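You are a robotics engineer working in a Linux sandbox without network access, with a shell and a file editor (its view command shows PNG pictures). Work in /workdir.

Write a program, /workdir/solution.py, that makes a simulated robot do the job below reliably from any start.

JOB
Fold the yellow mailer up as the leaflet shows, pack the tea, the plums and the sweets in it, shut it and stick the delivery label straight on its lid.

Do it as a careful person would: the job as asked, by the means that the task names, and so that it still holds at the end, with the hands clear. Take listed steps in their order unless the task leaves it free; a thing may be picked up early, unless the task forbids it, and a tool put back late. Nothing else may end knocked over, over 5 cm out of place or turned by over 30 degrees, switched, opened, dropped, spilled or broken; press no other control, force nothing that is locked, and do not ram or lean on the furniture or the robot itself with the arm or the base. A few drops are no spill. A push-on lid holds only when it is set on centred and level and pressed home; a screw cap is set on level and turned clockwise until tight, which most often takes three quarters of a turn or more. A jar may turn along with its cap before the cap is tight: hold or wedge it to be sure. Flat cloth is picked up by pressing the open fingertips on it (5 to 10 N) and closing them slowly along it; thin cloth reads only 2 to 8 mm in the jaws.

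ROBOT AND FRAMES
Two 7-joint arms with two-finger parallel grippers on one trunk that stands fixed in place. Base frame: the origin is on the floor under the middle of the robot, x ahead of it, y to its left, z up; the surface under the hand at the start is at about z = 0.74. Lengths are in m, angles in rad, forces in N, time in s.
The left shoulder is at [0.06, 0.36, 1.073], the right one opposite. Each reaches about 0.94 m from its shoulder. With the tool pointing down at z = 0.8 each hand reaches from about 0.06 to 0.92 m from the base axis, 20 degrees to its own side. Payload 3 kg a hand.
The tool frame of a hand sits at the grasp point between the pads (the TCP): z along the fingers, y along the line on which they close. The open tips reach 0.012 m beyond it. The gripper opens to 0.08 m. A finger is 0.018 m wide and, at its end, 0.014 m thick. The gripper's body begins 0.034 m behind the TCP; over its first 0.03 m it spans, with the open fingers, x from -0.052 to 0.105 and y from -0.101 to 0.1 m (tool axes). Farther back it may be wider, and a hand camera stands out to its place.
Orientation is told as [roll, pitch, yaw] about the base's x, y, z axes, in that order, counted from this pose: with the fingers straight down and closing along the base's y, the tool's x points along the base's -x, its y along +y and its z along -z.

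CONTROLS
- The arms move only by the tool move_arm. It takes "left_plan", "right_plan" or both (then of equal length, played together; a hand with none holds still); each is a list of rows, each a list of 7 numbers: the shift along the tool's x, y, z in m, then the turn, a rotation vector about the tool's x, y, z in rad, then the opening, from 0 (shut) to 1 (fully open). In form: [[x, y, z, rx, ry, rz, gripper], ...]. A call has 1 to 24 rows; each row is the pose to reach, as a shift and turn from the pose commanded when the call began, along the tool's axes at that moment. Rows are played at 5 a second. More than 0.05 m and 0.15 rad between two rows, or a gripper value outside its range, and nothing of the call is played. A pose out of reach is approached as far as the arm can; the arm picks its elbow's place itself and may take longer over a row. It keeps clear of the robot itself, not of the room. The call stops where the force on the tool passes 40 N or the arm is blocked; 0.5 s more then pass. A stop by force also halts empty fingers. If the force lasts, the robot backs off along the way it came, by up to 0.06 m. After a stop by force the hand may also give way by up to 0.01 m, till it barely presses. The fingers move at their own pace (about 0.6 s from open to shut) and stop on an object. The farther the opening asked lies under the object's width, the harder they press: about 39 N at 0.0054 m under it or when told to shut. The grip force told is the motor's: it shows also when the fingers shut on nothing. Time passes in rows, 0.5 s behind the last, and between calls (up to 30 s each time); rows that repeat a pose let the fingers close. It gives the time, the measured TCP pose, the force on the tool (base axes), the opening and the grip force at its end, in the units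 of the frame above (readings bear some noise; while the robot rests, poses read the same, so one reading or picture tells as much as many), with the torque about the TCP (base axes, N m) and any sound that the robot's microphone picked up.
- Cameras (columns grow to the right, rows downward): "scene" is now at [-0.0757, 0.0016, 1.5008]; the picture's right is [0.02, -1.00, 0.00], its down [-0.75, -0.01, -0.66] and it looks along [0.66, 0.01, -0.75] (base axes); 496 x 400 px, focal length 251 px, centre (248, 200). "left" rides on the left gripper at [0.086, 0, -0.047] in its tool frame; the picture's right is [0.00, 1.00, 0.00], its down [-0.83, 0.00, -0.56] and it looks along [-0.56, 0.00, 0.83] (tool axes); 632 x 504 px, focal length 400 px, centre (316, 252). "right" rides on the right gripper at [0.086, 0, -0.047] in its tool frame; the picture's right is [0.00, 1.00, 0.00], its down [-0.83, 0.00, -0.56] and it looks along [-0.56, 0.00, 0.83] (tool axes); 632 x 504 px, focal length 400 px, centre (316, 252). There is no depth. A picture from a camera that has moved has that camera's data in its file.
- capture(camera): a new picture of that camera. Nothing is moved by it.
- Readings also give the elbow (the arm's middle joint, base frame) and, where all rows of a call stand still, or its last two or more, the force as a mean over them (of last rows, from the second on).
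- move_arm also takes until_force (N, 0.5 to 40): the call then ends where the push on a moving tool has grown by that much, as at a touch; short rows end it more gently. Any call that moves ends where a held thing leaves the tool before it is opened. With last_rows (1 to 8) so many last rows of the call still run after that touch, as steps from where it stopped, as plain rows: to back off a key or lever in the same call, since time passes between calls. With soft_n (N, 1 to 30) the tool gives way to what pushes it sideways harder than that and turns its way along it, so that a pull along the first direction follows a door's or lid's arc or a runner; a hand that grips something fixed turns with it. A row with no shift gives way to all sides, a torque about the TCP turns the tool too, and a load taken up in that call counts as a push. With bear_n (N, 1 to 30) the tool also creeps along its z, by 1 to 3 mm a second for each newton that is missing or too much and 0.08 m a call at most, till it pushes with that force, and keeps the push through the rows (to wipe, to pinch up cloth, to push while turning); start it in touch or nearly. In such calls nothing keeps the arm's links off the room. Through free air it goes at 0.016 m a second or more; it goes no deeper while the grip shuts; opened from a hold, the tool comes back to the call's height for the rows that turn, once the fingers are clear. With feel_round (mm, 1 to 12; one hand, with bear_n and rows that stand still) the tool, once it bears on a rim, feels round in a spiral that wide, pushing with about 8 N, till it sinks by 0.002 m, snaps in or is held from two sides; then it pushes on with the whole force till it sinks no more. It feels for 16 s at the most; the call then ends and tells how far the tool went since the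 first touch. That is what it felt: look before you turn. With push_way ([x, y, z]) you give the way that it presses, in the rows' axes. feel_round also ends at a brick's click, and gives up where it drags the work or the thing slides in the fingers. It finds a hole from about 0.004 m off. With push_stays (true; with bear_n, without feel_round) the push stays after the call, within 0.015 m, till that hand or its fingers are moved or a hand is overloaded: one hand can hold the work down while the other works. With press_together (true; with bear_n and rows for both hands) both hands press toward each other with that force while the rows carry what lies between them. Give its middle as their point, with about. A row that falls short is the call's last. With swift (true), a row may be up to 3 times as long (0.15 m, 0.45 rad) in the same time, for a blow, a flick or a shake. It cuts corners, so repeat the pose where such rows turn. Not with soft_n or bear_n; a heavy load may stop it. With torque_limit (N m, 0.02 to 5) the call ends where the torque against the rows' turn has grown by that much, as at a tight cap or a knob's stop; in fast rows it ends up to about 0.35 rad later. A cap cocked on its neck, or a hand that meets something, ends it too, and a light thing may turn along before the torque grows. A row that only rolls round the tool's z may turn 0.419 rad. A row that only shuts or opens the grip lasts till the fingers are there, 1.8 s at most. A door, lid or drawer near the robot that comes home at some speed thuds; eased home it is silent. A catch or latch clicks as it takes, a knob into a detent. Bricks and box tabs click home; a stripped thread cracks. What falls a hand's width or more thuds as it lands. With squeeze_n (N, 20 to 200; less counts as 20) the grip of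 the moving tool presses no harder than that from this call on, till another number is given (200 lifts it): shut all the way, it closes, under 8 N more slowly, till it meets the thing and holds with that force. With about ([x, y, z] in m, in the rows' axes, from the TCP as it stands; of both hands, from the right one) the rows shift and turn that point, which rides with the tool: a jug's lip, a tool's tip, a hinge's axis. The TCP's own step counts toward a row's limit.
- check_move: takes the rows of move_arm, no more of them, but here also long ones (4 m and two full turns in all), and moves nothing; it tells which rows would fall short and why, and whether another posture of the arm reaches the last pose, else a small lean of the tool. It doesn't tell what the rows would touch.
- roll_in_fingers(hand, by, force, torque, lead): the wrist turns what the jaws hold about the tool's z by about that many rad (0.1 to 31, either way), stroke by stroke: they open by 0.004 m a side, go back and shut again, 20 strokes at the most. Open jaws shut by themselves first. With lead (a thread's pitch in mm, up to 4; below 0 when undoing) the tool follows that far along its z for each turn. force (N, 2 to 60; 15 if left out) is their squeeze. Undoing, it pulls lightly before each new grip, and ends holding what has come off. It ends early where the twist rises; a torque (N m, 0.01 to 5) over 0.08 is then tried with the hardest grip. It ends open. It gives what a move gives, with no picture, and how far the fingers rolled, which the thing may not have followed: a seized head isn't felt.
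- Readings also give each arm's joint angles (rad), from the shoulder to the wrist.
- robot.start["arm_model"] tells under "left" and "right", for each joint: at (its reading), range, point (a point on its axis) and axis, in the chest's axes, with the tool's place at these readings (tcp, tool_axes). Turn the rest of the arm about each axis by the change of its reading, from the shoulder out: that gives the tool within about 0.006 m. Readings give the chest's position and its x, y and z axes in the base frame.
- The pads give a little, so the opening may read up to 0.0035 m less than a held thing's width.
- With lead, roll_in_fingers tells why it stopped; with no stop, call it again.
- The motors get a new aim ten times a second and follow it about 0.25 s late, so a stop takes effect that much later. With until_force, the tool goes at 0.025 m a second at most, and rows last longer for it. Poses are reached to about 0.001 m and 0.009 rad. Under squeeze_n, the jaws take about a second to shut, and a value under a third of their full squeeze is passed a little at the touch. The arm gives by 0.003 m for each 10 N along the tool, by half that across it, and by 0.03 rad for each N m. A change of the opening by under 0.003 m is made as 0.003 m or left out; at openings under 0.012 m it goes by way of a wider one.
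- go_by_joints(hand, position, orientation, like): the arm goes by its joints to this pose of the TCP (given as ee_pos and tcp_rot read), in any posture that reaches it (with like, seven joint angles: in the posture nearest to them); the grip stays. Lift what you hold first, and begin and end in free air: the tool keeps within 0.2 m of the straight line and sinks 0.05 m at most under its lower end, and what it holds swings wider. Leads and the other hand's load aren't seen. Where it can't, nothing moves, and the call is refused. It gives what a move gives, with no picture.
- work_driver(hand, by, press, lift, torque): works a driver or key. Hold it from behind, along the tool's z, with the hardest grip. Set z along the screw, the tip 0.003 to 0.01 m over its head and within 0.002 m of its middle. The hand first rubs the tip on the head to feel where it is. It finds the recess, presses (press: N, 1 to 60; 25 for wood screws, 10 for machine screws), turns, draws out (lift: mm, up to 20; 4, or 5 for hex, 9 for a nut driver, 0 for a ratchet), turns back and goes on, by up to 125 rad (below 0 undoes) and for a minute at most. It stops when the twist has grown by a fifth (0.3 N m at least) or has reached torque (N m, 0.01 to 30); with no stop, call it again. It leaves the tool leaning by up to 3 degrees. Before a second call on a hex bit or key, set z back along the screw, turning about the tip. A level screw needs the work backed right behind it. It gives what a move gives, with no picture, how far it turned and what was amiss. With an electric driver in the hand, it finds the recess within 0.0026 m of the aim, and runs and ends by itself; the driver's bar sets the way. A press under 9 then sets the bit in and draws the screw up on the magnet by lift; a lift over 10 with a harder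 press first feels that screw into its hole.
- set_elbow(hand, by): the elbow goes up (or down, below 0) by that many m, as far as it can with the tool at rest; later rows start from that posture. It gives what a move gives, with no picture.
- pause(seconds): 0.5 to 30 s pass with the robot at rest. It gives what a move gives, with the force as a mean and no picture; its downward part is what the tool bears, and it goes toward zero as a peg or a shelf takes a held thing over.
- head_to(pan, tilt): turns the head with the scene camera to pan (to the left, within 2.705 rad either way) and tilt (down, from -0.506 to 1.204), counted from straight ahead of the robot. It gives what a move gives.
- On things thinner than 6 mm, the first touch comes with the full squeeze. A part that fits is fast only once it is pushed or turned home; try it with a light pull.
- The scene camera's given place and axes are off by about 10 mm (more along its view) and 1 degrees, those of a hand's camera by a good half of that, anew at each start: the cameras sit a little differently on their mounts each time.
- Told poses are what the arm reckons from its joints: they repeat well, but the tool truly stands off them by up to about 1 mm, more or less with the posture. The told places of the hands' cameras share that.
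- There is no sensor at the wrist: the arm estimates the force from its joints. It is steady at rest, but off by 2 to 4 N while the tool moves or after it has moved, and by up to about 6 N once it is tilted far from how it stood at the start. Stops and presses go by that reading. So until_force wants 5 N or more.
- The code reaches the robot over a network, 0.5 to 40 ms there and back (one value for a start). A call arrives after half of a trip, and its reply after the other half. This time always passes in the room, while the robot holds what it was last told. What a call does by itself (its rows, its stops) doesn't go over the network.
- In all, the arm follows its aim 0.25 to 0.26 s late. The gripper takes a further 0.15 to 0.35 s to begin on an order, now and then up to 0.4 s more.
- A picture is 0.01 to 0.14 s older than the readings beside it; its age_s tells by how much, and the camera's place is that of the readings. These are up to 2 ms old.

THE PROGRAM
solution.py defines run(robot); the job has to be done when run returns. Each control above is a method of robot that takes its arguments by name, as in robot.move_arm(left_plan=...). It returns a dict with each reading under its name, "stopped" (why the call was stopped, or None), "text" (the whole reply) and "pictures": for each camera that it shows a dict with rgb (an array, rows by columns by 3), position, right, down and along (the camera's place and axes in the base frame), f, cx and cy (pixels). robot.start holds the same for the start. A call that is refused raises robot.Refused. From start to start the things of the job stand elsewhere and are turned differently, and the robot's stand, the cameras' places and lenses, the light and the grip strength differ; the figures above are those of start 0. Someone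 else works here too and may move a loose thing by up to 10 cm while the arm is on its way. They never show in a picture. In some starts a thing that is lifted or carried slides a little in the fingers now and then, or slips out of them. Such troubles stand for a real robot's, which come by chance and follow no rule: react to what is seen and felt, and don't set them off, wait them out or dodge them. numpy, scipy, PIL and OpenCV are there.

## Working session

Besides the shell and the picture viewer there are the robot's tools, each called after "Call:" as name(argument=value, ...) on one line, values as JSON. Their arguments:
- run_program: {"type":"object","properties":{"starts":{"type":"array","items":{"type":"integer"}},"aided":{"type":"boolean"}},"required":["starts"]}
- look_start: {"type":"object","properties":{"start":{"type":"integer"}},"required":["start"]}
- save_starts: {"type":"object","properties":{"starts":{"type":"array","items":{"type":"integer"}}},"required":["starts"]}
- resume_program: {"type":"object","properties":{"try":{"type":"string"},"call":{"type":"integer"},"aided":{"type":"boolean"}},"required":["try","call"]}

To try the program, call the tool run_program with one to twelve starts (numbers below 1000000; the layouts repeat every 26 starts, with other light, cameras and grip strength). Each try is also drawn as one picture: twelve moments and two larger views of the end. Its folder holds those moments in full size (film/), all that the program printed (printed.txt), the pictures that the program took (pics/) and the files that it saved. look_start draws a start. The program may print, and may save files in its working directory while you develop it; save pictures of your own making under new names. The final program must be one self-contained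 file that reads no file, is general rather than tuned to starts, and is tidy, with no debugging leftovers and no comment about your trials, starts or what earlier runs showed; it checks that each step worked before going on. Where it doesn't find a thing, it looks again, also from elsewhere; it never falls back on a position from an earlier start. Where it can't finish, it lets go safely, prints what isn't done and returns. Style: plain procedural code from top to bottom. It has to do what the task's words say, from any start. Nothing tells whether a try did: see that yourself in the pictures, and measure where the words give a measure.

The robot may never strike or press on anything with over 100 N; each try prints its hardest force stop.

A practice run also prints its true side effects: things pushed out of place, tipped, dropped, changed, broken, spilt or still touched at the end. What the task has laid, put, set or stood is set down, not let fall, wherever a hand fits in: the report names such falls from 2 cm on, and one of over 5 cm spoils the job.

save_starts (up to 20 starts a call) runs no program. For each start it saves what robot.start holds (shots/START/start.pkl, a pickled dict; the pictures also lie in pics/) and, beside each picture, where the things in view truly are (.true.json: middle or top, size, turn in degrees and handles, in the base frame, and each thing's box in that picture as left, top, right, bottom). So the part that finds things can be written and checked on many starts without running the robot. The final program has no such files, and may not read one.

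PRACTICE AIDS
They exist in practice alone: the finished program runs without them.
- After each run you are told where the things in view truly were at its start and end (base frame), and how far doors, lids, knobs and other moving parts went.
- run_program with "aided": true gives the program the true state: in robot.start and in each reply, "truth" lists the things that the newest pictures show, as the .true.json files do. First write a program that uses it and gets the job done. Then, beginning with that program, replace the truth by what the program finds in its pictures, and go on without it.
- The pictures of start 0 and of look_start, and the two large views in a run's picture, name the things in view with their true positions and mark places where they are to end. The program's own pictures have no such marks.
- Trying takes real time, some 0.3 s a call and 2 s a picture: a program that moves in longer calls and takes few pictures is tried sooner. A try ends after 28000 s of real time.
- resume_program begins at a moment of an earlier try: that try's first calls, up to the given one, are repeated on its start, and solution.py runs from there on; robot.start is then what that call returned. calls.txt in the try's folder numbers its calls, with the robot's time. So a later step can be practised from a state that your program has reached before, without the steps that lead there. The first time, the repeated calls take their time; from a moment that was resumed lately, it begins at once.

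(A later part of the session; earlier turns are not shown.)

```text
truly, parts that move: yellow mailer right lid wing turns from 90 (shut) to 0 (open) degrees: 0 at the start, 0 to 165.4 on the way, 93.3 at the end; yellow mailer tuck flap turns from 90 (shut) to 0 (open) degrees: -0 at the start, -0 to 115.6 on the way, 88.1 at the end; yellow mailer lid turns from 90 (shut) to 0 (open) degrees: -0 at the start, -7 to 91.5 on the way, 91.5 at the end; yellow mailer right back ear turns from 90 (shut) to 0 (open) degrees: 0 at the start, 0 to 160.6 on the way, 90 at the end; yellow mailer left lid wing turns from 90 (shut) to 0 (open) degrees: 0 at the start, 0 to 163.9 on the way, 92.3 at the end; yellow mailer left back ear turns from 90 (shut) to 0 (open) degrees: 0 at the start, 0 to 163.6 on the way, 90 at the end; yellow mailer back wall turns from 90 (shut) to 0 (open) degrees: -0 at the start, -0 to 92.4 on the way, 90.9 at the end; yellow mailer left inner wall turns from 90 (shut) to 0 (open) degrees: 0 at the start, 0 to 141 on the way, 88.8 at the end
The mailer is folded, packed, shut and labelled.

start 273: the program ran to its end; ended at 956 s after 537 calls; force stops 0; side effects: none; picture: runs/081_start273/film.png
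truly, at the start (base frame, m): yellow mailer middle [0.51, 0.083, 0.741], turned -41.0 degrees; tea middle [0.64, 0.419, 0.752], turned 91.0 degrees; yellow mailer inside top [0.512, 0.086, 0.743], turned -41.0 degrees; plums middle [0.428, 0.463, 0.751], turned -69.0 degrees; sweets middle [0.722, 0.49, 0.749], turned -166.0 degrees; delivery label middle [0.455, -0.315, 0.815], turned -72.0 degrees; yellow mailer right front ear middle [0.543, -0.062, 0.741], turned to -0.0 degrees (shut 90.0, open 0.0); yellow mailer left lid wing middle [0.543, 0.287, 0.741], turned to 0.0 degrees (shut 90.0, open 0.0); yellow mailer front wall middle [0.452, 0.017, 0.741], turned to 0.0 degrees (shut 90.0, open 0.0); yellow mailer left back ear middle [0.477, 0.228, 0.741], turned to 0.0 degrees (shut 90.0, open 0.0); yellow mailer right outer wall middle [0.607, -0.002, 0.741], turned to -0.0 degrees (shut 90.0, open 0.0); yellow mailer left inner wall middle [0.363, 0.213, 0.741], turned to 0.0 degrees (shut 90.0, open 0.0); yellow mailer right wall top middle [0.632, -0.025, 0.741], turned to 0.0 degrees (shut 90.0, open 0.0); yellow mailer left wall top middle [0.388, 0.191, 0.741], turned to 0.0 degrees (shut 90.0, open 0.0); yellow mailer right inner wall middle [0.657, -0.047, 0.741], turned to 0.0 degrees (shut 90.0, open 0.0); label feeder middle [0.496, -0.301, 0.777], turned -72.0 degrees
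truly, at the end (base frame, m): delivery label middle [0.587, 0.105, 0.802], turned -72.0 degrees; yellow mailer right wall top middle [0.612, 0.035, 0.802], turned to 91.4 degrees (shut 90.0, open 0.0); yellow mailer left wall top middle [0.552, 0.216, 0.802], turned to 91.1 degrees (shut 90.0, open 0.0); yellow mailer right outer wall middle [0.613, 0.032, 0.772], turned to 89.6 degrees (shut 90.0, open 0.0); yellow mailer right lid wing middle [0.61, 0.044, 0.778], turned to 92.7 degrees (shut 90.0, open 0.0); yellow mailer right inner wall middle [0.611, 0.039, 0.772], turned to 87.9 degrees (shut 90.0, open 0.0); yellow mailer left outer wall middle [0.551, 0.219, 0.772], turned to 89.6 degrees (shut 90.0, open 0.0); yellow mailer left lid wing middle [0.556, 0.208, 0.778], turned to 92.1 degrees (shut 90.0, open 0.0); yellow mailer left inner wall middle [0.553, 0.212, 0.772], turned to 88.2 degrees (shut 90.0, open 0.0); label feeder middle [0.496, -0.301, 0.777], turned -72.0 degrees; yellow mailer lid middle [0.583, 0.126, 0.8], turned to 91.5 degrees (shut 90.0, open 0.0); yellow mailer front wall middle [0.527, 0.107, 0.772], turned to 89.4 degrees (shut 90.0, open 0.0); yellow mailer tuck flap middle [0.53, 0.108, 0.771], turned to 88.1 degrees (shut 90.0, open 0.0); yellow mailer back wall middle [0.636, 0.143, 0.772], turned to 90.9 degrees (shut 90.0, open 0.0); leaflet middle [0.93, 0.138, 0.873], turned -79.0 degrees
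truly, parts that move: yellow mailer right front ear turns from 90 (shut) to 0 (open) degrees: -0 at the start, -0 to 162 on the way, 89.5 at the end; yellow mailer left lid wing turns from 90 (shut) to 0 (open) degrees: 0 at the start, 0 to 166.2 on the way, 92.1 at the end; yellow mailer front wall turns from 90 (shut) to 0 (open) degrees: 0 at the start, 0 to 130.3 on the way, 89.4 at the end; yellow mailer left back ear turns from 90 (shut) to 0 (open) degrees: 0 at the start, -0.5 to 161.7 on the way, 89.5 at the end; yellow mailer right outer wall turns from 90 (shut) to 0 (open) degrees: -0 at the start, -0 to 90.5 on the way, 89.6 at the end; yellow mailer left inner wall turns from 90 (shut) to 0 (open) degrees: 0 at the start, 0 to 135.2 on the way, 88.2 at the end; yellow mailer right wall top turns from 90 (shut) to 0 (open) degrees: 0 at the start, -0.3 to 92.6 on the way, 91.4 at the end; yellow mailer left wall top turns from 90 (shut) to 0 (open) degrees: 0 at the start, -0.3 to 92.5 on the way, 91.1 at the end
Once more, as the carton slipped out of the fingers.
The mailer is folded, packed, shut and labelled.

start 280: the program ran to its end; ended at 1043 s after 604 calls; force stops 5, the hardest at 44 N; side effects: none; picture: runs/081_start280/film.png
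truly, at the start (base frame, m): yellow mailer middle [0.565, -0.143, 0.741], turned 90.0 degrees; tea middle [0.772, 0.109, 0.752], turned -4.0 degrees; yellow mailer inside top [0.561, -0.143, 0.743], turned 90.0 degrees; plums middle [0.557, 0.331, 0.751], turned 87.0 degrees; sweets middle [0.522, 0.212, 0.749], turned -122.0 degrees; delivery label middle [0.531, -0.468, 0.815], turned -75.0 degrees; label feeder middle [0.573, -0.457, 0.777], turned -75.0 degrees; yellow mailer left inner wall middle [0.565, -0.339, 0.741], turned to 0.0 degrees (shut 90.0, open 0.0); yellow mailer left wall top middle [0.565, -0.306, 0.741], turned to 0.0 degrees (shut 90.0, open 0.0); yellow mailer left outer wall middle [0.565, -0.272, 0.741], turned to -0.0 degrees (shut 90.0, open 0.0); yellow mailer left front ear middle [0.652, -0.264, 0.741], turned to -0.0 degrees (shut 90.0, open 0.0); yellow mailer left back ear middle [0.478, -0.263, 0.741], turned to 0.0 degrees (shut 90.0, open 0.0); yellow mailer left lid wing middle [0.39, -0.252, 0.741], turned to 0.0 degrees (shut 90.0, open 0.0); yellow mailer right inner wall middle [0.566, 0.053, 0.741], turned to 0.0 degrees (shut 90.0, open 0.0); yellow mailer front wall middle [0.653, -0.143, 0.741], turned to 0.0 degrees (shut 90.0, open 0.0); yellow mailer back wall middle [0.477, -0.142, 0.741], turned to -0.0 degrees (shut 90.0, open 0.0)
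truly, at the end (base frame, m): yellow mailer middle [0.495, 0.02, 0.741], turned -94.0 degrees; delivery label middle [0.531, -0.468, 0.815], turned -75.0 degrees; yellow mailer right wall top middle [0.489, -0.075, 0.802], turned to 91.9 degrees (shut 90.0, open 0.0); yellow mailer left wall top middle [0.501, 0.115, 0.803], turned to 90.1 degrees (shut 90.0, open 0.0); yellow mailer right lid wing middle [0.485, -0.065, 0.795], turned to 93.5 degrees (shut 90.0, open 0.0); yellow mailer left lid wing middle [0.496, 0.106, 0.795], turned to 92.1 degrees (shut 90.0, open 0.0); yellow mailer right front ear middle [0.456, -0.073, 0.771], turned to 89.5 degrees (shut 90.0, open 0.0); yellow mailer right outer wall middle [0.488, -0.078, 0.772], turned to 89.6 degrees (shut 90.0, open 0.0); yellow mailer left outer wall middle [0.501, 0.118, 0.772], turned to 89.5 degrees (shut 90.0, open 0.0); yellow mailer lid middle [0.497, 0.02, 0.817], turned to 74.7 degrees (shut 90.0, open 0.0); yellow mailer tuck flap middle [0.442, 0.023, 0.803], turned to 100.7 degrees (shut 90.0, open 0.0); yellow mailer front wall middle [0.437, 0.024, 0.772], turned to 89.2 degrees (shut 90.0, open 0.0); yellow mailer back wall middle [0.552, 0.016, 0.772], turned to 90.8 degrees (shut 90.0, open 0.0); label feeder middle [0.573, -0.457, 0.777], turned -75.0 degrees
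truly, parts that move: yellow mailer left inner wall turns from 90 (shut) to 0 (open) degrees: 0 at the start, 0 to 140.4 on the way, 89.2 at the end; yellow mailer left wall top turns from 90 (shut) to 0 (open) degrees: 0 at the start, -0.3 to 91.6 on the way, 90.1 at the end; yellow mailer left outer wall turns from 90 (shut) to 0 (open) degrees: -0 at the start, -0 to 90.5 on the way, 89.5 at the end; yellow mailer left front ear turns from 90 (shut) to 0 (open) degrees: -0 at the start, -0 to 160.9 on the way, 89.5 at the end; yellow mailer left back ear turns from 90 (shut) to 0 (open) degrees: 0 at the start, 0 to 160 on the way, 90 at the end; yellow mailer left lid wing turns from 90 (shut) to 0 (open) degrees: 0 at the start, 0 to 163.2 on the way, 92.1 at the end; yellow mailer right inner wall turns from 90 (shut) to 0 (open) degrees: 0 at the start, 0 to 140.6 on the way, 87.4 at the end; yellow mailer front wall turns from 90 (shut) to 0 (open) degrees: 0 at the start, 0 to 127.9 on the way, 89.2 at the end
Once more, as the lid did not stay shut.
Once more, as the lid did not stay shut.
Once more, as the lid did not stay shut.
Once more, as the lid did not stay shut.
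Not done: shutting the lid and all that follows it, as the lid did not stay shut.

start 282: the program ran to its end; ended at 1022 s after 568 calls; force stops 0; side effects: none; picture: runs/081_start282/film.png
truly, at the start (base frame, m): yellow mailer middle [0.46, 0.097, 0.741], turned -97.0 degrees; tea middle [0.634, 0.433, 0.752], turned 60.0 degrees; yellow mailer inside top [0.463, 0.096, 0.743], turned -97.0 degrees; plums middle [0.319, 0.364, 0.751], turned 56.0 degrees; sweets middle [0.55, 0.552, 0.749], turned 24.0 degrees; delivery label middle [0.541, -0.235, 0.815], turned -77.0 degrees; yellow mailer right back ear middle [0.53, -0.034, 0.741], turned to 0.0 degrees (shut 90.0, open 0.0); yellow mailer right lid wing middle [0.619, -0.034, 0.741], turned to 0.0 degrees (shut 90.0, open 0.0); yellow mailer back wall middle [0.547, 0.085, 0.741], turned to -0.0 degrees (shut 90.0, open 0.0); yellow mailer right outer wall middle [0.443, -0.031, 0.741], turned to -0.0 degrees (shut 90.0, open 0.0); yellow mailer left inner wall middle [0.485, 0.291, 0.741], turned to 0.0 degrees (shut 90.0, open 0.0); yellow mailer right wall top middle [0.439, -0.065, 0.741], turned to 0.0 degrees (shut 90.0, open 0.0); yellow mailer lid middle [0.633, 0.074, 0.741], turned to -0.0 degrees (shut 90.0, open 0.0); yellow mailer right inner wall middle [0.434, -0.098, 0.741], turned to 0.0 degrees (shut 90.0, open 0.0); label feeder middle [0.583, -0.226, 0.777], turned -77.0 degrees; yellow mailer left wall top middle [0.48, 0.258, 0.741], turned to 0.0 degrees (shut 90.0, open 0.0)
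truly, at the end (base frame, m): delivery label middle [0.535, 0.199, 0.802], turned -107.0 degrees; yellow mailer left wall top middle [0.572, 0.307, 0.802], turned to 90.5 degrees (shut 90.0, open 0.0); yellow mailer right wall top middle [0.514, 0.125, 0.802], turned to 92.8 degrees (shut 90.0, open 0.0); yellow mailer left outer wall middle [0.573, 0.31, 0.772], turned to 89.5 degrees (shut 90.0, open 0.0); yellow mailer left lid wing middle [0.57, 0.298, 0.778], turned to 92.7 degrees (shut 90.0, open 0.0); yellow mailer left inner wall middle [0.57, 0.303, 0.772], turned to 88.8 degrees (shut 90.0, open 0.0); yellow mailer right outer wall middle [0.513, 0.122, 0.772], turned to 89.6 degrees (shut 90.0, open 0.0); yellow mailer right lid wing middle [0.518, 0.134, 0.778], turned to 93.1 degrees (shut 90.0, open 0.0); yellow mailer right inner wall middle [0.516, 0.129, 0.772], turned to 86.5 degrees (shut 90.0, open 0.0); yellow mailer lid middle [0.544, 0.216, 0.8], turned to 91.5 degrees (shut 90.0, open 0.0); yellow mailer front wall middle [0.488, 0.233, 0.772], turned to 89.4 degrees (shut 90.0, open 0.0); yellow mailer tuck flap middle [0.491, 0.232, 0.771], turned to 88.1 degrees (shut 90.0, open 0.0); yellow mailer back wall middle [0.597, 0.199, 0.772], turned to 90.9 degrees (shut 90.0, open 0.0); label feeder middle [0.583, -0.226, 0.777], turned -78.0 degrees
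truly, parts that move: yellow mailer right back ear turns from 90 (shut) to 0 (open) degrees: 0 at the start, 0 to 161 on the way, 89.5 at the end; yellow mailer right lid wing turns from 90 (shut) to 0 (open) degrees: 0 at the start, 0 to 164.5 on the way, 93.1 at the end; yellow mailer back wall turns from 90 (shut) to 0 (open) degrees: -0 at the start, -0 to 92.4 on the way, 90.9 at the end; yellow mailer right outer wall turns from 90 (shut) to 0 (open) degrees: -0 at the start, -0 to 90.6 on the way, 89.6 at the end; yellow mailer left inner wall turns from 90 (shut) to 0 (open) degrees: 0 at the start, 0 to 140.6 on the way, 88.8 at the end; yellow mailer right wall top turns from 90 (shut) to 0 (open) degrees: 0 at the start, -0.3 to 94 on the way, 92.8 at the end; yellow mailer lid turns from 90 (shut) to 0 (open) degrees: -0 at the start, -6.7 to 91.5 on the way, 91.5 at the end; yellow mailer right inner wall turns from 90 (shut) to 0 (open) degrees: 0 at the start, 0 to 139.9 on the way, 86.5 at the end
Once more, as the carton slipped out of the fingers.
The mailer is folded, packed, shut and labelled.

start 263: the program ran to its end; ended at 1058 s after 590 calls; force stops 0; side effects: none; picture: runs/081_start263/film.png
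truly, at the start (base frame, m): yellow mailer middle [0.382, 0.125, 0.741], turned -122.0 degrees; tea middle [0.569, 0.54, 0.752], turned 124.0 degrees; yellow mailer inside top [0.385, 0.123, 0.743], turned -122.0 degrees; plums middle [0.309, 0.34, 0.751], turned 44.0 degrees; sweets middle [0.428, 0.414, 0.749], turned 96.0 degrees; delivery label middle [0.412, -0.296, 0.815], turned -99.0 degrees; yellow mailer tuck flap middle [0.6, -0.012, 0.741], turned to -0.0 degrees (shut 90.0, open 0.0); yellow mailer lid middle [0.53, 0.032, 0.741], turned to -0.0 degrees (shut 90.0, open 0.0); yellow mailer right lid wing middle [0.472, -0.061, 0.741], turned to 0.0 degrees (shut 90.0, open 0.0); yellow mailer left lid wing middle [0.589, 0.125, 0.741], turned to 0.0 degrees (shut 90.0, open 0.0); yellow mailer back wall middle [0.457, 0.078, 0.741], turned to -0.0 degrees (shut 90.0, open 0.0); leaflet middle [0.838, 0.006, 0.873], turned -109.0 degrees; yellow mailer left inner wall middle [0.486, 0.291, 0.741], turned to 0.0 degrees (shut 90.0, open 0.0); yellow mailer right back ear middle [0.391, -0.023, 0.741], turned to 0.0 degrees (shut 90.0, open 0.0); yellow mailer left front ear middle [0.373, 0.273, 0.741], turned to -0.0 degrees (shut 90.0, open 0.0); yellow mailer left wall top middle [0.469, 0.263, 0.741], turned to 0.0 degrees (shut 90.0, open 0.0)
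truly, at the end (base frame, m): delivery label middle [0.551, 0.143, 0.802], turned -102.0 degrees; yellow mailer left wall top middle [0.577, 0.252, 0.802], turned to 90.5 degrees (shut 90.0, open 0.0); yellow mailer right wall top middle [0.537, 0.066, 0.802], turned to 91.9 degrees (shut 90.0, open 0.0); yellow mailer left outer wall middle [0.577, 0.255, 0.772], turned to 89.5 degrees (shut 90.0, open 0.0); yellow mailer left lid wing middle [0.576, 0.243, 0.778], turned to 92.5 degrees (shut 90.0, open 0.0); yellow mailer left inner wall middle [0.576, 0.248, 0.772], turned to 88.8 degrees (shut 90.0, open 0.0); yellow mailer right outer wall middle [0.536, 0.063, 0.772], turned to 89.6 degrees (shut 90.0, open 0.0); yellow mailer right lid wing middle [0.54, 0.075, 0.778], turned to 93.2 degrees (shut 90.0, open 0.0); yellow mailer right inner wall middle [0.538, 0.07, 0.772], turned to 87.4 degrees (shut 90.0, open 0.0); yellow mailer lid middle [0.557, 0.159, 0.8], turned to 91.5 degrees (shut 90.0, open 0.0); label feeder middle [0.455, -0.302, 0.777], turned -99.0 degrees; yellow mailer front wall middle [0.5, 0.171, 0.772], turned to 89.4 degrees (shut 90.0, open 0.0); yellow mailer tuck flap middle [0.503, 0.171, 0.771], turned to 88.1 degrees (shut 90.0, open 0.0); yellow mailer back wall middle [0.613, 0.147, 0.772], turned to 90.9 degrees (shut 90.0, open 0.0)
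truly, parts that move: yellow mailer tuck flap turns from 90 (shut) to 0 (open) degrees: -0 at the start, -0 to 114 on the way, 88.1 at the end; yellow mailer lid turns from 90 (shut) to 0 (open) degrees: -0 at the start, -6.3 to 91.5 on the way, 91.5 at the end; yellow mailer right lid wing turns from 90 (shut) to 0 (open) degrees: 0 at the start, 0 to 164.1 on the way, 93.2 at the end; yellow mailer left lid wing turns from 90 (shut) to 0 (open) degrees: 0 at the start, 0 to 164.4 on the way, 92.5 at the end; yellow mailer back wall turns from 90 (shut) to 0 (open) degrees: -0 at the start, -0 to 92.4 on the way, 90.9 at the end; yellow mailer left inner wall turns from 90 (shut) to 0 (open) degrees: 0 at the start, 0 to 140.6 on the way, 88.8 at the end; yellow mailer right back ear turns from 90 (shut) to 0 (open) degrees: 0 at the start, 0 to 160.9 on the way, 89.5 at the end; yellow mailer left front ear turns from 90 (shut) to 0 (open) degrees: -0 at the start, -0 to 160.4 on the way, 89.5 at the end
Once more, as the carton slipped out of the fingers.
The mailer is folded, packed, shut and labelled.

start 264: the program ran to its end; ended at 1011 s after 558 calls; force stops 0; side effects: none; picture: runs/081_start264/film.png
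truly, at the start (base frame, m): yellow mailer middle [0.381, 0.141, 0.741], turned -100.0 degrees; tea middle [0.581, 0.484, 0.752], turned 65.0 degrees; yellow mailer inside top [0.385, 0.14, 0.743], turned -100.0 degrees; plums middle [0.619, 0.298, 0.751], turned -51.0 degrees; sweets middle [0.444, 0.474, 0.749], turned 31.0 degrees; delivery label middle [0.479, -0.214, 0.815], turned -126.0 degrees; yellow mailer right back ear middle [0.446, 0.007, 0.741], turned to 0.0 degrees (shut 90.0, open 0.0); yellow mailer right outer wall middle [0.359, 0.014, 0.741], turned to -0.0 degrees (shut 90.0, open 0.0); yellow mailer right wall top middle [0.353, -0.02, 0.741], turned to 0.0 degrees (shut 90.0, open 0.0); yellow mailer back wall middle [0.468, 0.125, 0.741], turned to -0.0 degrees (shut 90.0, open 0.0); yellow mailer left inner wall middle [0.416, 0.334, 0.741], turned to 0.0 degrees (shut 90.0, open 0.0); yellow mailer right inner wall middle [0.347, -0.052, 0.741], turned to 0.0 degrees (shut 90.0, open 0.0); yellow mailer right lid wing middle [0.535, 0.002, 0.741], turned to 0.0 degrees (shut 90.0, open 0.0); yellow mailer right front ear middle [0.275, 0.037, 0.741], turned to -0.0 degrees (shut 90.0, open 0.0); yellow mailer left wall top middle [0.41, 0.301, 0.741], turned to 0.0 degrees (shut 90.0, open 0.0); yellow mailer lid middle [0.553, 0.11, 0.741], turned to -0.0 degrees (shut 90.0, open 0.0)
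truly, at the end (base frame, m): delivery label middle [0.537, 0.22, 0.802], turned -113.0 degrees; yellow mailer right wall top middle [0.508, 0.151, 0.802], turned to 92.8 degrees (shut 90.0, open 0.0); yellow mailer left wall top middle [0.585, 0.326, 0.803], turned to 89.8 degrees (shut 90.0, open 0.0); yellow mailer right outer wall middle [0.507, 0.148, 0.772], turned to 89.6 degrees (shut 90.0, open 0.0); yellow mailer left outer wall middle [0.586, 0.329, 0.772], turned to 89.5 degrees (shut 90.0, open 0.0); yellow mailer right lid wing middle [0.513, 0.159, 0.778], turned to 91.8 degrees (shut 90.0, open 0.0); yellow mailer right inner wall middle [0.51, 0.155, 0.772], turned to 86.5 degrees (shut 90.0, open 0.0); yellow mailer left lid wing middle [0.582, 0.317, 0.778], turned to 91.4 degrees (shut 90.0, open 0.0); yellow mailer left inner wall middle [0.583, 0.322, 0.773], turned to 89.6 degrees (shut 90.0, open 0.0); yellow mailer lid middle [0.547, 0.238, 0.8], turned to 91.4 degrees (shut 90.0, open 0.0); yellow mailer front wall middle [0.494, 0.262, 0.772], turned to 89.4 degrees (shut 90.0, open 0.0); yellow mailer tuck flap middle [0.496, 0.26, 0.771], turned to 88.2 degrees (shut 90.0, open 0.0); yellow mailer back wall middle [0.599, 0.216, 0.772], turned to 91.0 degrees (shut 90.0, open 0.0); label feeder middle [0.514, -0.239, 0.777], turned -125.0 degrees
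truly, parts that move: yellow mailer right back ear turns from 90 (shut) to 0 (open) degrees: 0 at the start, 0 to 159.6 on the way, 90 at the end; yellow mailer right outer wall turns from 90 (shut) to 0 (open) degrees: -0 at the start, -0 to 90.5 on the way, 89.6 at the end; yellow mailer right wall top turns from 90 (shut) to 0 (open) degrees: 0 at the start, -0.3 to 94 on the way, 92.8 at the end; yellow mailer back wall turns from 90 (shut) to 0 (open) degrees: -0 at the start, -0 to 92.4 on the way, 91 at the end; yellow mailer left inner wall turns from 90 (shut) to 0 (open) degrees: 0 at the start, 0 to 140.7 on the way, 89.6 at the end; yellow mailer right inner wall turns from 90 (shut) to 0 (open) degrees: 0 at the start, 0 to 140.6 on the way, 86.5 at the end; yellow mailer right lid wing turns from 90 (shut) to 0 (open) degrees: 0 at the start, 0 to 172 on the way, 91.8 at the end; yellow mailer right front ear turns from 90 (shut) to 0 (open) degrees: -0 at the start, -0 to 160 on the way, 89.5 at the end
The mailer is folded, packed, shut and labelled.

start 276: the program ran to its end; ended at 956 s after 528 calls; force stops 0; side effects: none; picture: runs/081_start276/film.png
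truly, at the start (base frame, m): yellow mailer middle [0.401, 0.136, 0.741], turned -110.0 degrees; tea middle [0.562, 0.379, 0.752], turned -129.0 degrees; yellow mailer inside top [0.405, 0.134, 0.743], turned -110.0 degrees; plums middle [0.488, 0.54, 0.751], turned -101.0 degrees; sweets middle [0.373, 0.371, 0.749], turned -26.0 degrees; delivery label middle [0.537, -0.215, 0.815], turned -123.0 degrees; yellow mailer left inner wall middle [0.467, 0.32, 0.741], turned to 0.0 degrees (shut 90.0, open 0.0); yellow mailer lid middle [0.566, 0.077, 0.741], turned to -0.0 degrees (shut 90.0, open 0.0); yellow mailer tuck flap middle [0.644, 0.049, 0.741], turned to -0.0 degrees (shut 90.0, open 0.0); yellow mailer left wall top middle [0.456, 0.289, 0.741], turned to 0.0 degrees (shut 90.0, open 0.0); yellow mailer right lid wing middle [0.53, -0.026, 0.741], turned to 0.0 degrees (shut 90.0, open 0.0); yellow mailer back wall middle [0.484, 0.106, 0.741], turned to -0.0 degrees (shut 90.0, open 0.0); yellow mailer left front ear middle [0.36, 0.278, 0.741], turned to -0.0 degrees (shut 90.0, open 0.0); yellow mailer right back ear middle [0.443, -0.007, 0.741], turned to 0.0 degrees (shut 90.0, open 0.0); yellow mailer left outer wall middle [0.444, 0.257, 0.741], turned to -0.0 degrees (shut 90.0, open 0.0); yellow mailer left lid wing middle [0.603, 0.18, 0.741], turned to 0.0 degrees (shut 90.0, open 0.0)
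truly, at the end (base frame, m): delivery label middle [0.519, 0.221, 0.802], turned -102.0 degrees; yellow mailer right wall top middle [0.505, 0.147, 0.802], turned to 92.7 degrees (shut 90.0, open 0.0); yellow mailer left wall top middle [0.547, 0.333, 0.803], turned to 89.0 degrees (shut 90.0, open 0.0); yellow mailer right outer wall middle [0.505, 0.144, 0.772], turned to 89.6 degrees (shut 90.0, open 0.0); yellow mailer left outer wall middle [0.548, 0.336, 0.772], turned to 89.5 degrees (shut 90.0, open 0.0); yellow mailer right lid wing middle [0.508, 0.156, 0.778], turned to 93.7 degrees (shut 90.0, open 0.0); yellow mailer left lid wing middle [0.546, 0.324, 0.778], turned to 91.9 degrees (shut 90.0, open 0.0); yellow mailer right inner wall middle [0.506, 0.151, 0.772], turned to 86.7 degrees (shut 90.0, open 0.0); yellow mailer left inner wall middle [0.546, 0.329, 0.773], turned to 90.4 degrees (shut 90.0, open 0.0); yellow mailer lid middle [0.527, 0.24, 0.8], turned to 91.5 degrees (shut 90.0, open 0.0); yellow mailer front wall middle [0.47, 0.253, 0.772], turned to 89.4 degrees (shut 90.0, open 0.0); yellow mailer tuck flap middle [0.473, 0.252, 0.771], turned to 88.1 degrees (shut 90.0, open 0.0); yellow mailer back wall middle [0.582, 0.227, 0.772], turned to 90.9 degrees (shut 90.0, open 0.0); label feeder middle [0.573, -0.238, 0.777], turned -123.0 degrees
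truly, parts that move: yellow mailer left inner wall turns from 90 (shut) to 0 (open) degrees: 0 at the start, 0 to 140.2 on the way, 90.4 at the end; yellow mailer lid turns from 90 (shut) to 0 (open) degrees: -0 at the start, -6.5 to 91.5 on the way, 91.5 at the end; yellow mailer tuck flap turns from 90 (shut) to 0 (open) degrees: -0 at the start, -0 to 113 on the way, 88.1 at the end; yellow mailer left wall top turns from 90 (shut) to 0 (open) degrees: 0 at the start, -0.3 to 90.4 on the way, 89 at the end; yellow mailer right lid wing turns from 90 (shut) to 0 (open) degrees: 0 at the start, 0 to 164 on the way, 93.7 at the end; yellow mailer back wall turns from 90 (shut) to 0 (open) degrees: -0 at the start, -0 to 92.4 on the way, 90.9 at the end; yellow mailer left front ear turns from 90 (shut) to 0 (open) degrees: -0 at the start, -0 to 162.2 on the way, 89.5 at the end; yellow mailer right back ear turns from 90 (shut) to 0 (open) degrees: 0 at the start, 0 to 159.3 on the way, 90 at the end
The mailer is folded, packed, shut and labelled.

start 278: the program ran to its end; ended at 986 s after 546 calls; force stops 0; side effects: none; picture: runs/081_start278/film.png
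truly, at the start (base frame, m): yellow mailer middle [0.451, -0.092, 0.741], turned -7.0 degrees; tea middle [0.605, 0.25, 0.752], turned -108.0 degrees; yellow mailer inside top [0.451, -0.088, 0.743], turned -7.0 degrees; plums middle [0.384, 0.438, 0.751], turned -92.0 degrees; sweets middle [0.307, 0.25, 0.749], turned -113.0 degrees; delivery label middle [0.57, -0.345, 0.815], turned -116.0 degrees; yellow mailer tuck flap middle [0.481, 0.163, 0.741], turned to -0.0 degrees (shut 90.0, open 0.0); yellow mailer lid middle [0.471, 0.081, 0.741], turned to -0.0 degrees (shut 90.0, open 0.0); yellow mailer right lid wing middle [0.58, 0.069, 0.741], turned to 0.0 degrees (shut 90.0, open 0.0); yellow mailer right wall top middle [0.613, -0.112, 0.741], turned to 0.0 degrees (shut 90.0, open 0.0); yellow mailer right outer wall middle [0.579, -0.108, 0.741], turned to -0.0 degrees (shut 90.0, open 0.0); yellow mailer right inner wall middle [0.646, -0.115, 0.741], turned to 0.0 degrees (shut 90.0, open 0.0); yellow mailer right front ear middle [0.56, -0.193, 0.741], turned to -0.0 degrees (shut 90.0, open 0.0); yellow mailer left lid wing middle [0.363, 0.095, 0.741], turned to 0.0 degrees (shut 90.0, open 0.0); yellow mailer right back ear middle [0.581, -0.02, 0.741], turned to 0.0 degrees (shut 90.0, open 0.0); yellow mailer back wall middle [0.461, -0.005, 0.741], turned to -0.0 degrees (shut 90.0, open 0.0)
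truly, at the end (base frame, m): delivery label middle [0.553, 0.118, 0.802], turned -93.0 degrees; yellow mailer right wall top middle [0.548, 0.042, 0.802], turned to 90.8 degrees (shut 90.0, open 0.0); yellow mailer left wall top middle [0.557, 0.232, 0.803], turned to 89.5 degrees (shut 90.0, open 0.0); yellow mailer right outer wall middle [0.548, 0.038, 0.772], turned to 89.6 degrees (shut 90.0, open 0.0); yellow mailer left outer wall middle [0.558, 0.235, 0.772], turned to 89.5 degrees (shut 90.0, open 0.0); yellow mailer right lid wing middle [0.549, 0.051, 0.778], turned to 93.8 degrees (shut 90.0, open 0.0); yellow mailer left lid wing middle [0.558, 0.223, 0.778], turned to 91.6 degrees (shut 90.0, open 0.0); yellow mailer right inner wall middle [0.548, 0.045, 0.772], turned to 88.5 degrees (shut 90.0, open 0.0); yellow mailer left inner wall middle [0.557, 0.228, 0.773], turned to 89.8 degrees (shut 90.0, open 0.0); yellow mailer lid middle [0.553, 0.137, 0.8], turned to 91.5 degrees (shut 90.0, open 0.0); yellow mailer front wall middle [0.495, 0.139, 0.772], turned to 89.4 degrees (shut 90.0, open 0.0); yellow mailer tuck flap middle [0.498, 0.139, 0.771], turned to 88.1 degrees (shut 90.0, open 0.0); yellow mailer back wall middle [0.61, 0.134, 0.772], turned to 90.9 degrees (shut 90.0, open 0.0); label feeder middle [0.608, -0.364, 0.777], turned -116.0 degrees
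truly, parts that move: yellow mailer tuck flap turns from 90 (shut) to 0 (open) degrees: -0 at the start, -0 to 117.4 on the way, 88.1 at the end; yellow mailer lid turns from 90 (shut) to 0 (open) degrees: -0 at the start, -6.1 to 91.5 on the way, 91.5 at the end; yellow mailer right lid wing turns from 90 (shut) to 0 (open) degrees: 0 at the start, 0 to 165.4 on the way, 93.8 at the end; yellow mailer right wall top turns from 90 (shut) to 0 (open) degrees: 0 at the start, -0.3 to 92.1 on the way, 90.8 at the end; yellow mailer right outer wall turns from 90 (shut) to 0 (open) degrees: -0 at the start, -0.4 to 90.6 on the way, 89.6 at the end; yellow mailer right inner wall turns from 90 (shut) to 0 (open) degrees: 0 at the start, 0 to 140.3 on the way, 88.5 at the end; yellow mailer right front ear turns from 90 (shut) to 0 (open) degrees: -0 at the start, -0 to 161.4 on the way, 89.5 at the end; yellow mailer left lid wing turns from 90 (shut) to 0 (open) degrees: 0 at the start, 0 to 164.6 on the way, 91.6 at the end
The mailer is folded, packed, shut and labelled.

start 283: the program ran to its end; ended at 1075 s after 600 calls; force stops 0; side effects: none; picture: runs/081_start283/film.png
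truly, at the start (base frame, m): yellow mailer middle [0.539, 0.122, 0.741], turned -74.0 degrees; tea middle [0.6, 0.364, 0.752], turned 102.0 degrees; yellow mailer inside top [0.543, 0.123, 0.743], turned -74.0 degrees; plums middle [0.543, 0.462, 0.751], turned 142.0 degrees; sweets middle [0.755, 0.51, 0.749], turned -38.0 degrees; delivery label middle [0.69, -0.156, 0.815], turned -58.0 degrees; yellow mailer right wall top middle [0.584, -0.035, 0.741], turned to 0.0 degrees (shut 90.0, open 0.0); yellow mailer right outer wall middle [0.574, -0.002, 0.741], turned to -0.0 degrees (shut 90.0, open 0.0); yellow mailer right inner wall middle [0.593, -0.067, 0.741], turned to 0.0 degrees (shut 90.0, open 0.0); yellow mailer right back ear middle [0.655, 0.03, 0.741], turned to 0.0 degrees (shut 90.0, open 0.0); label feeder middle [0.727, -0.133, 0.777], turned -58.0 degrees; yellow mailer right front ear middle [0.488, -0.018, 0.741], turned to -0.0 degrees (shut 90.0, open 0.0); yellow mailer left inner wall middle [0.485, 0.311, 0.741], turned to 0.0 degrees (shut 90.0, open 0.0); yellow mailer left wall top middle [0.494, 0.279, 0.741], turned to 0.0 degrees (shut 90.0, open 0.0); yellow mailer right lid wing middle [0.737, 0.065, 0.741], turned to 0.0 degrees (shut 90.0, open 0.0); yellow mailer back wall middle [0.623, 0.146, 0.741], turned to -0.0 degrees (shut 90.0, open 0.0)
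truly, at the end (base frame, m): delivery label middle [0.505, 0.063, 0.802], turned -111.0 degrees; yellow mailer right wall top middle [0.48, -0.008, 0.802], turned to 92.0 degrees (shut 90.0, open 0.0); yellow mailer left wall top middle [0.549, 0.169, 0.802], turned to 90.8 degrees (shut 90.0, open 0.0); yellow mailer right outer wall middle [0.478, -0.011, 0.772], turned to 89.6 degrees (shut 90.0, open 0.0); yellow mailer left outer wall middle [0.551, 0.172, 0.772], turned to 89.5 degrees (shut 90.0, open 0.0); yellow mailer right lid wing middle [0.484, 0.0, 0.778], turned to 92.9 degrees (shut 90.0, open 0.0); yellow mailer left lid wing middle [0.547, 0.16, 0.778], turned to 92.7 degrees (shut 90.0, open 0.0); yellow mailer right inner wall middle [0.481, -0.004, 0.772], turned to 87.3 degrees (shut 90.0, open 0.0); yellow mailer left inner wall middle [0.548, 0.166, 0.772], turned to 88.5 degrees (shut 90.0, open 0.0); yellow mailer lid middle [0.515, 0.08, 0.8], turned to 91.5 degrees (shut 90.0, open 0.0); yellow mailer front wall middle [0.461, 0.102, 0.772], turned to 89.4 degrees (shut 90.0, open 0.0); yellow mailer tuck flap middle [0.464, 0.101, 0.771], turned to 88.1 degrees (shut 90.0, open 0.0); yellow mailer back wall middle [0.568, 0.06, 0.772], turned to 90.9 degrees (shut 90.0, open 0.0); label feeder middle [0.727, -0.133, 0.777], turned -58.0 degrees; leaflet middle [0.928, 0.227, 0.873], turned -83.0 degrees
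truly, parts that move: yellow mailer right wall top turns from 90 (shut) to 0 (open) degrees: 0 at the start, -0.3 to 93.3 on the way, 92 at the end; yellow mailer right outer wall turns from 90 (shut) to 0 (open) degrees: -0 at the start, -0 to 90.6 on the way, 89.6 at the end; yellow mailer right inner wall turns from 90 (shut) to 0 (open) degrees: 0 at the start, 0 to 140.1 on the way, 87.3 at the end; yellow mailer right back ear turns from 90 (shut) to 0 (open) degrees: 0 at the start, 0 to 161.4 on the way, 90 at the end; yellow mailer right front ear turns from 90 (shut) to 0 (open) degrees: -0 at the start, -0 to 159 on the way, 89.5 at the end; yellow mailer left inner wall turns from 90 (shut) to 0 (open) degrees: 0 at the start, 0 to 140.7 on the way, 88.5 at the end; yellow mailer left wall top turns from 90 (shut) to 0 (open) degrees: 0 at the start, -0.3 to 92.3 on the way, 90.8 at the end; yellow mailer right lid wing turns from 90 (shut) to 0 (open) degrees: 0 at the start, 0 to 164.3 on the way, 92.9 at the end
Once more, as the side flap was not gripped.
Once more, as the left hand fell short.
Once more, as the carton slipped out of the fingers.
The mailer is folded, packed, shut and labelled.

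start 284: the program ran to its end; ended at 1056 s after 602 calls; force stops 0; side effects: none; picture: runs/081_start284/film.png
truly, at the start (base frame, m): yellow mailer middle [0.565, -0.158, 0.741], turned 109.0 degrees; tea middle [0.815, 0.336, 0.752], turned 160.0 degrees; yellow mailer inside top [0.562, -0.16, 0.743], turned 109.0 degrees; plums middle [0.65, 0.196, 0.751], turned 94.0 degrees; sweets middle [0.627, 0.314, 0.749], turned -113.0 degrees; delivery label middle [0.735, -0.409, 0.815], turned -111.0 degrees; yellow mailer left front ear middle [0.686, -0.244, 0.741], turned to -0.0 degrees (shut 90.0, open 0.0); yellow mailer left outer wall middle [0.607, -0.28, 0.741], turned to -0.0 degrees (shut 90.0, open 0.0); yellow mailer left wall top middle [0.618, -0.312, 0.741], turned to 0.0 degrees (shut 90.0, open 0.0); yellow mailer left inner wall middle [0.629, -0.344, 0.741], turned to 0.0 degrees (shut 90.0, open 0.0); yellow mailer front wall middle [0.648, -0.13, 0.741], turned to 0.0 degrees (shut 90.0, open 0.0); yellow mailer left back ear middle [0.522, -0.3, 0.741], turned to 0.0 degrees (shut 90.0, open 0.0); label feeder middle [0.775, -0.424, 0.777], turned -111.0 degrees; yellow mailer back wall middle [0.482, -0.187, 0.741], turned to -0.0 degrees (shut 90.0, open 0.0); yellow mailer right inner wall middle [0.502, 0.027, 0.741], turned to 0.0 degrees (shut 90.0, open 0.0); yellow mailer left lid wing middle [0.435, -0.319, 0.741], turned to 0.0 degrees (shut 90.0, open 0.0)
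truly, at the end (base frame, m): delivery label middle [0.514, -0.062, 0.802], turned -90.0 degrees; yellow mailer left wall top middle [0.518, 0.055, 0.802], turned to 91.1 degrees (shut 90.0, open 0.0); yellow mailer right wall top middle [0.516, -0.136, 0.802], turned to 90.6 degrees (shut 90.0, open 0.0); yellow mailer left outer wall middle [0.518, 0.058, 0.772], turned to 89.6 degrees (shut 90.0, open 0.0); yellow mailer right outer wall middle [0.516, -0.139, 0.772], turned to 89.5 degrees (shut 90.0, open 0.0); yellow mailer left lid wing middle [0.518, 0.046, 0.778], turned to 92.0 degrees (shut 90.0, open 0.0); yellow mailer right lid wing middle [0.517, -0.126, 0.778], turned to 93.6 degrees (shut 90.0, open 0.0); yellow mailer left inner wall middle [0.518, 0.051, 0.772], turned to 88.2 degrees (shut 90.0, open 0.0); yellow mailer right inner wall middle [0.516, -0.132, 0.772], turned to 88.7 degrees (shut 90.0, open 0.0); yellow mailer lid middle [0.517, -0.041, 0.8], turned to 91.5 degrees (shut 90.0, open 0.0); yellow mailer front wall middle [0.459, -0.04, 0.772], turned to 89.4 degrees (shut 90.0, open 0.0); yellow mailer tuck flap middle [0.462, -0.04, 0.771], turned to 88.1 degrees (shut 90.0, open 0.0); yellow mailer back wall middle [0.574, -0.041, 0.772], turned to 90.9 degrees (shut 90.0, open 0.0); label feeder middle [0.775, -0.424, 0.777], turned -111.0 degrees
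truly, parts that move: yellow mailer left front ear turns from 90 (shut) to 0 (open) degrees: -0 at the start, -0 to 161.4 on the way, 89.5 at the end; yellow mailer left outer wall turns from 90 (shut) to 0 (open) degrees: -0 at the start, -0 to 90.6 on the way, 89.6 at the end; yellow mailer left wall top turns from 90 (shut) to 0 (open) degrees: 0 at the start, -0.3 to 92.6 on the way, 91.1 at the end; yellow mailer left inner wall turns from 90 (shut) to 0 (open) degrees: 0 at the start, 0 to 140.9 on the way, 88.2 at the end; yellow mailer front wall turns from 90 (shut) to 0 (open) degrees: 0 at the start, 0 to 129.4 on the way, 89.4 at the end; yellow mailer left back ear turns from 90 (shut) to 0 (open) degrees: 0 at the start, 0 to 162.4 on the way, 90 at the end; yellow mailer back wall turns from 90 (shut) to 0 (open) degrees: -0 at the start, -0.1 to 92.4 on the way, 90.9 at the end; yellow mailer right inner wall turns from 90 (shut) to 0 (open) degrees: 0 at the start, 0 to 140.1 on the way, 88.7 at the end
Once more, as the carton slipped out of the fingers.
The mailer is folded, packed, shut and labelled.
```

```bash
cd /workdir; cp solution.py dev/solution_081.py; cat runs/081_start280/printed.txt; ls runs/081_start280/pics | tail -42 | grep png | tr '\n' ' '; tail -130 runs/081_start280/calls.txt | awk '{printf "%s:%s:%s ", $1,$2,substr($4,1,4)}'
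```

```text
Once more, as the lid did not stay shut.
Once more, as the lid did not stay shut.
Once more, as the lid did not stay shut.
Once more, as the lid did not stay shut.
Not done: shutting the lid and all that follows it, as the lid did not stay shut.
604_scene.png 605_right.png 606_left.png 607_scene.png 608_right.png 609_left.png 618_scene.png 619_right.png 620_left.png 621_scene.png 622_right.png 623_left.png 632_scene.png 633_right.png 634_left.png 635_scene.png 636_right.png 637_left.png 646_scene.png 647_right.png 648_left.png 475:834.4:move 476:835.7:move 477:838.2:move 478:840.3:move 479:840.3:capt 480:840.3:capt 481:845.8:move 482:847.2:move 483:850.0:move 484:851.7:move 485:854.5:move 486:857.0:paus 487:860.5:move 488:862.5:move 489:865.4:go_b 490:865.4:capt 491:865.4:capt 492:867.0:move 493:868.9:move 494:872.1:go_b 495:877.4:move 496:879.0:move 497:880.3:move 498:882.8:move 499:884.9:move 500:884.9:capt 501:885.0:capt 502:890.5:move 503:891.8:move 504:894.3:move 505:896.0:move 506:898.3:move 507:900.9:paus 508:904.4:move 509:906.3:move 510:909.5:go_b 511:909.5:capt 512:909.6:capt 513:912.7:move 514:914.0:move 515:915.1:move 516:917.2:move 517:919.4:move 518:922.9:paus 519:924.4:move 520:925.5:move 521:927.0:move 522:928.1:move 523:930.4:move 524:932.6:go_b 525:932.6:capt 526:932.7:capt 527:935.5:move 528:937.4:move 529:940.3:move 530:942.6:move 531:944.6:move 532:946.2:move 533:948.8:move 534:950.1:move 535:951.4:move 536:952.5:move 537:953.8:move 538:955.5:move 539:961.1:paus 540:962.2:move 541:964.7:move 542:965.6:go_b 543:966.8:move 544:968.5:move 545:971.4:go_b 546:971.4:capt 547:971.4:capt 548:971.5:capt 549:971.8:capt 550:971.9:capt 551:971.9:capt 552:973.8:move 553:976.2:move 554:977.6:move 555:979.2:move 556:984.8:paus 557:986.0:move 558:988.5:move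 559:989.5:go_b 560:989.5:capt 561:989.5:capt 562:989.6:capt 563:989.9:capt 564:990.0:capt 565:990.0:capt 566:991.7:move 567:994.0:move 568:995.3:move 569:997.1:move 570:1002.6:paus 571:1003.7:move 572:1006.2:move 573:1007.1:go_b 574:1007.2:capt 575:1007.2:capt 576:1007.3:capt 577:1007.6:capt 578:1007.6:capt 579:1007.7:capt 580:1009.7:move 581:1012.0:move 582:1013.4:move 583:1015.1:move 584:1020.7:paus 585:1021.8:move 586:1024.3:move 587:1025.2:go_b 588:1025.2:capt 589:1025.2:capt 590:1025.3:capt 591:1025.6:capt 592:1025.7:capt 593:1025.7:capt 594:1027.4:move 595:1029.7:move 596:1031.0:move 597:1032.6:move 598:1038.1:paus 599:1039.2:move 600:1041.7:move 601:1042.6:go_b 602:1042.7:capt 603:1042.7:capt 604:1042.8:capt 
```

View /workdir/runs/081_start280/film.png

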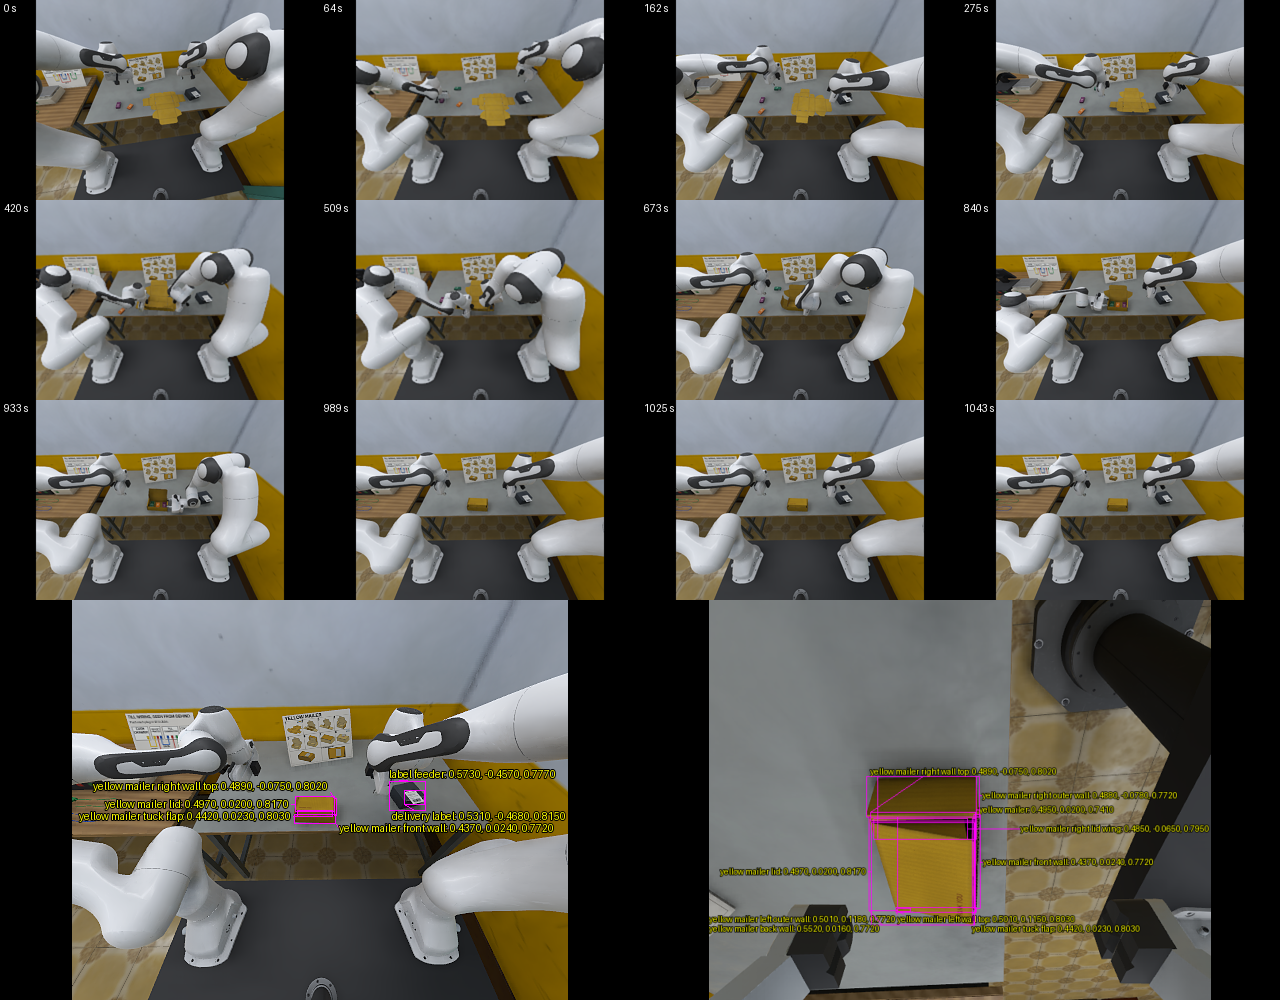

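```bash
cd /workdir; ls runs/081_start280/ ; ls runs/081_start280/pics | tail -80; cat runs/081_start280/printed.txt | tail -30
```

```text
calls.txt
film
film.png
pics
printed.txt
solution.py
515_scene.json
515_scene.png
516_right.json
516_right.png
517_left.json
517_left.png
523_scene.json
523_scene.png
524_right.json
524_right.png
534_scene.json
534_scene.png
535_right.json
535_right.png
544_scene.json
544_scene.png
545_left.json
545_left.png
555_scene.json
555_scene.png
556_left.json
556_left.png
569_scene.json
569_scene.png
570_left.json
570_left.png
590_scene.json
590_scene.png
591_right.json
591_right.png
592_left.json
592_left.png
593_scene.json
593_scene.png
594_right.json
594_right.png
595_left.json
595_left.png
604_scene.json
604_scene.png
605_right.json
605_right.png
606_left.json
606_left.png
607_scene.json
607_scene.png
608_right.json
608_right.png
609_left.json
609_left.png
618_scene.json
618_scene.png
619_right.json
619_right.png
620_left.json
620_left.png
621_scene.json
621_scene.png
622_right.json
622_right.png
623_left.json
623_left.png
632_scene.json
632_scene.png
633_right.json
633_right.png
634_left.json
634_left.png
635_scene.json
635_scene.png
636_right.json
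636_right.png
637_left.json
637_left.png
646_scene.json
646_scene.png
647_right.json
647_right.png
648_left.json
648_left.png
Once more, as the lid did not stay shut.
Once more, as the lid did not stay shut.
Once more, as the lid did not stay shut.
Once more, as the lid did not stay shut.
Not done: shutting the lid and all that follows it, as the lid did not stay shut.
```

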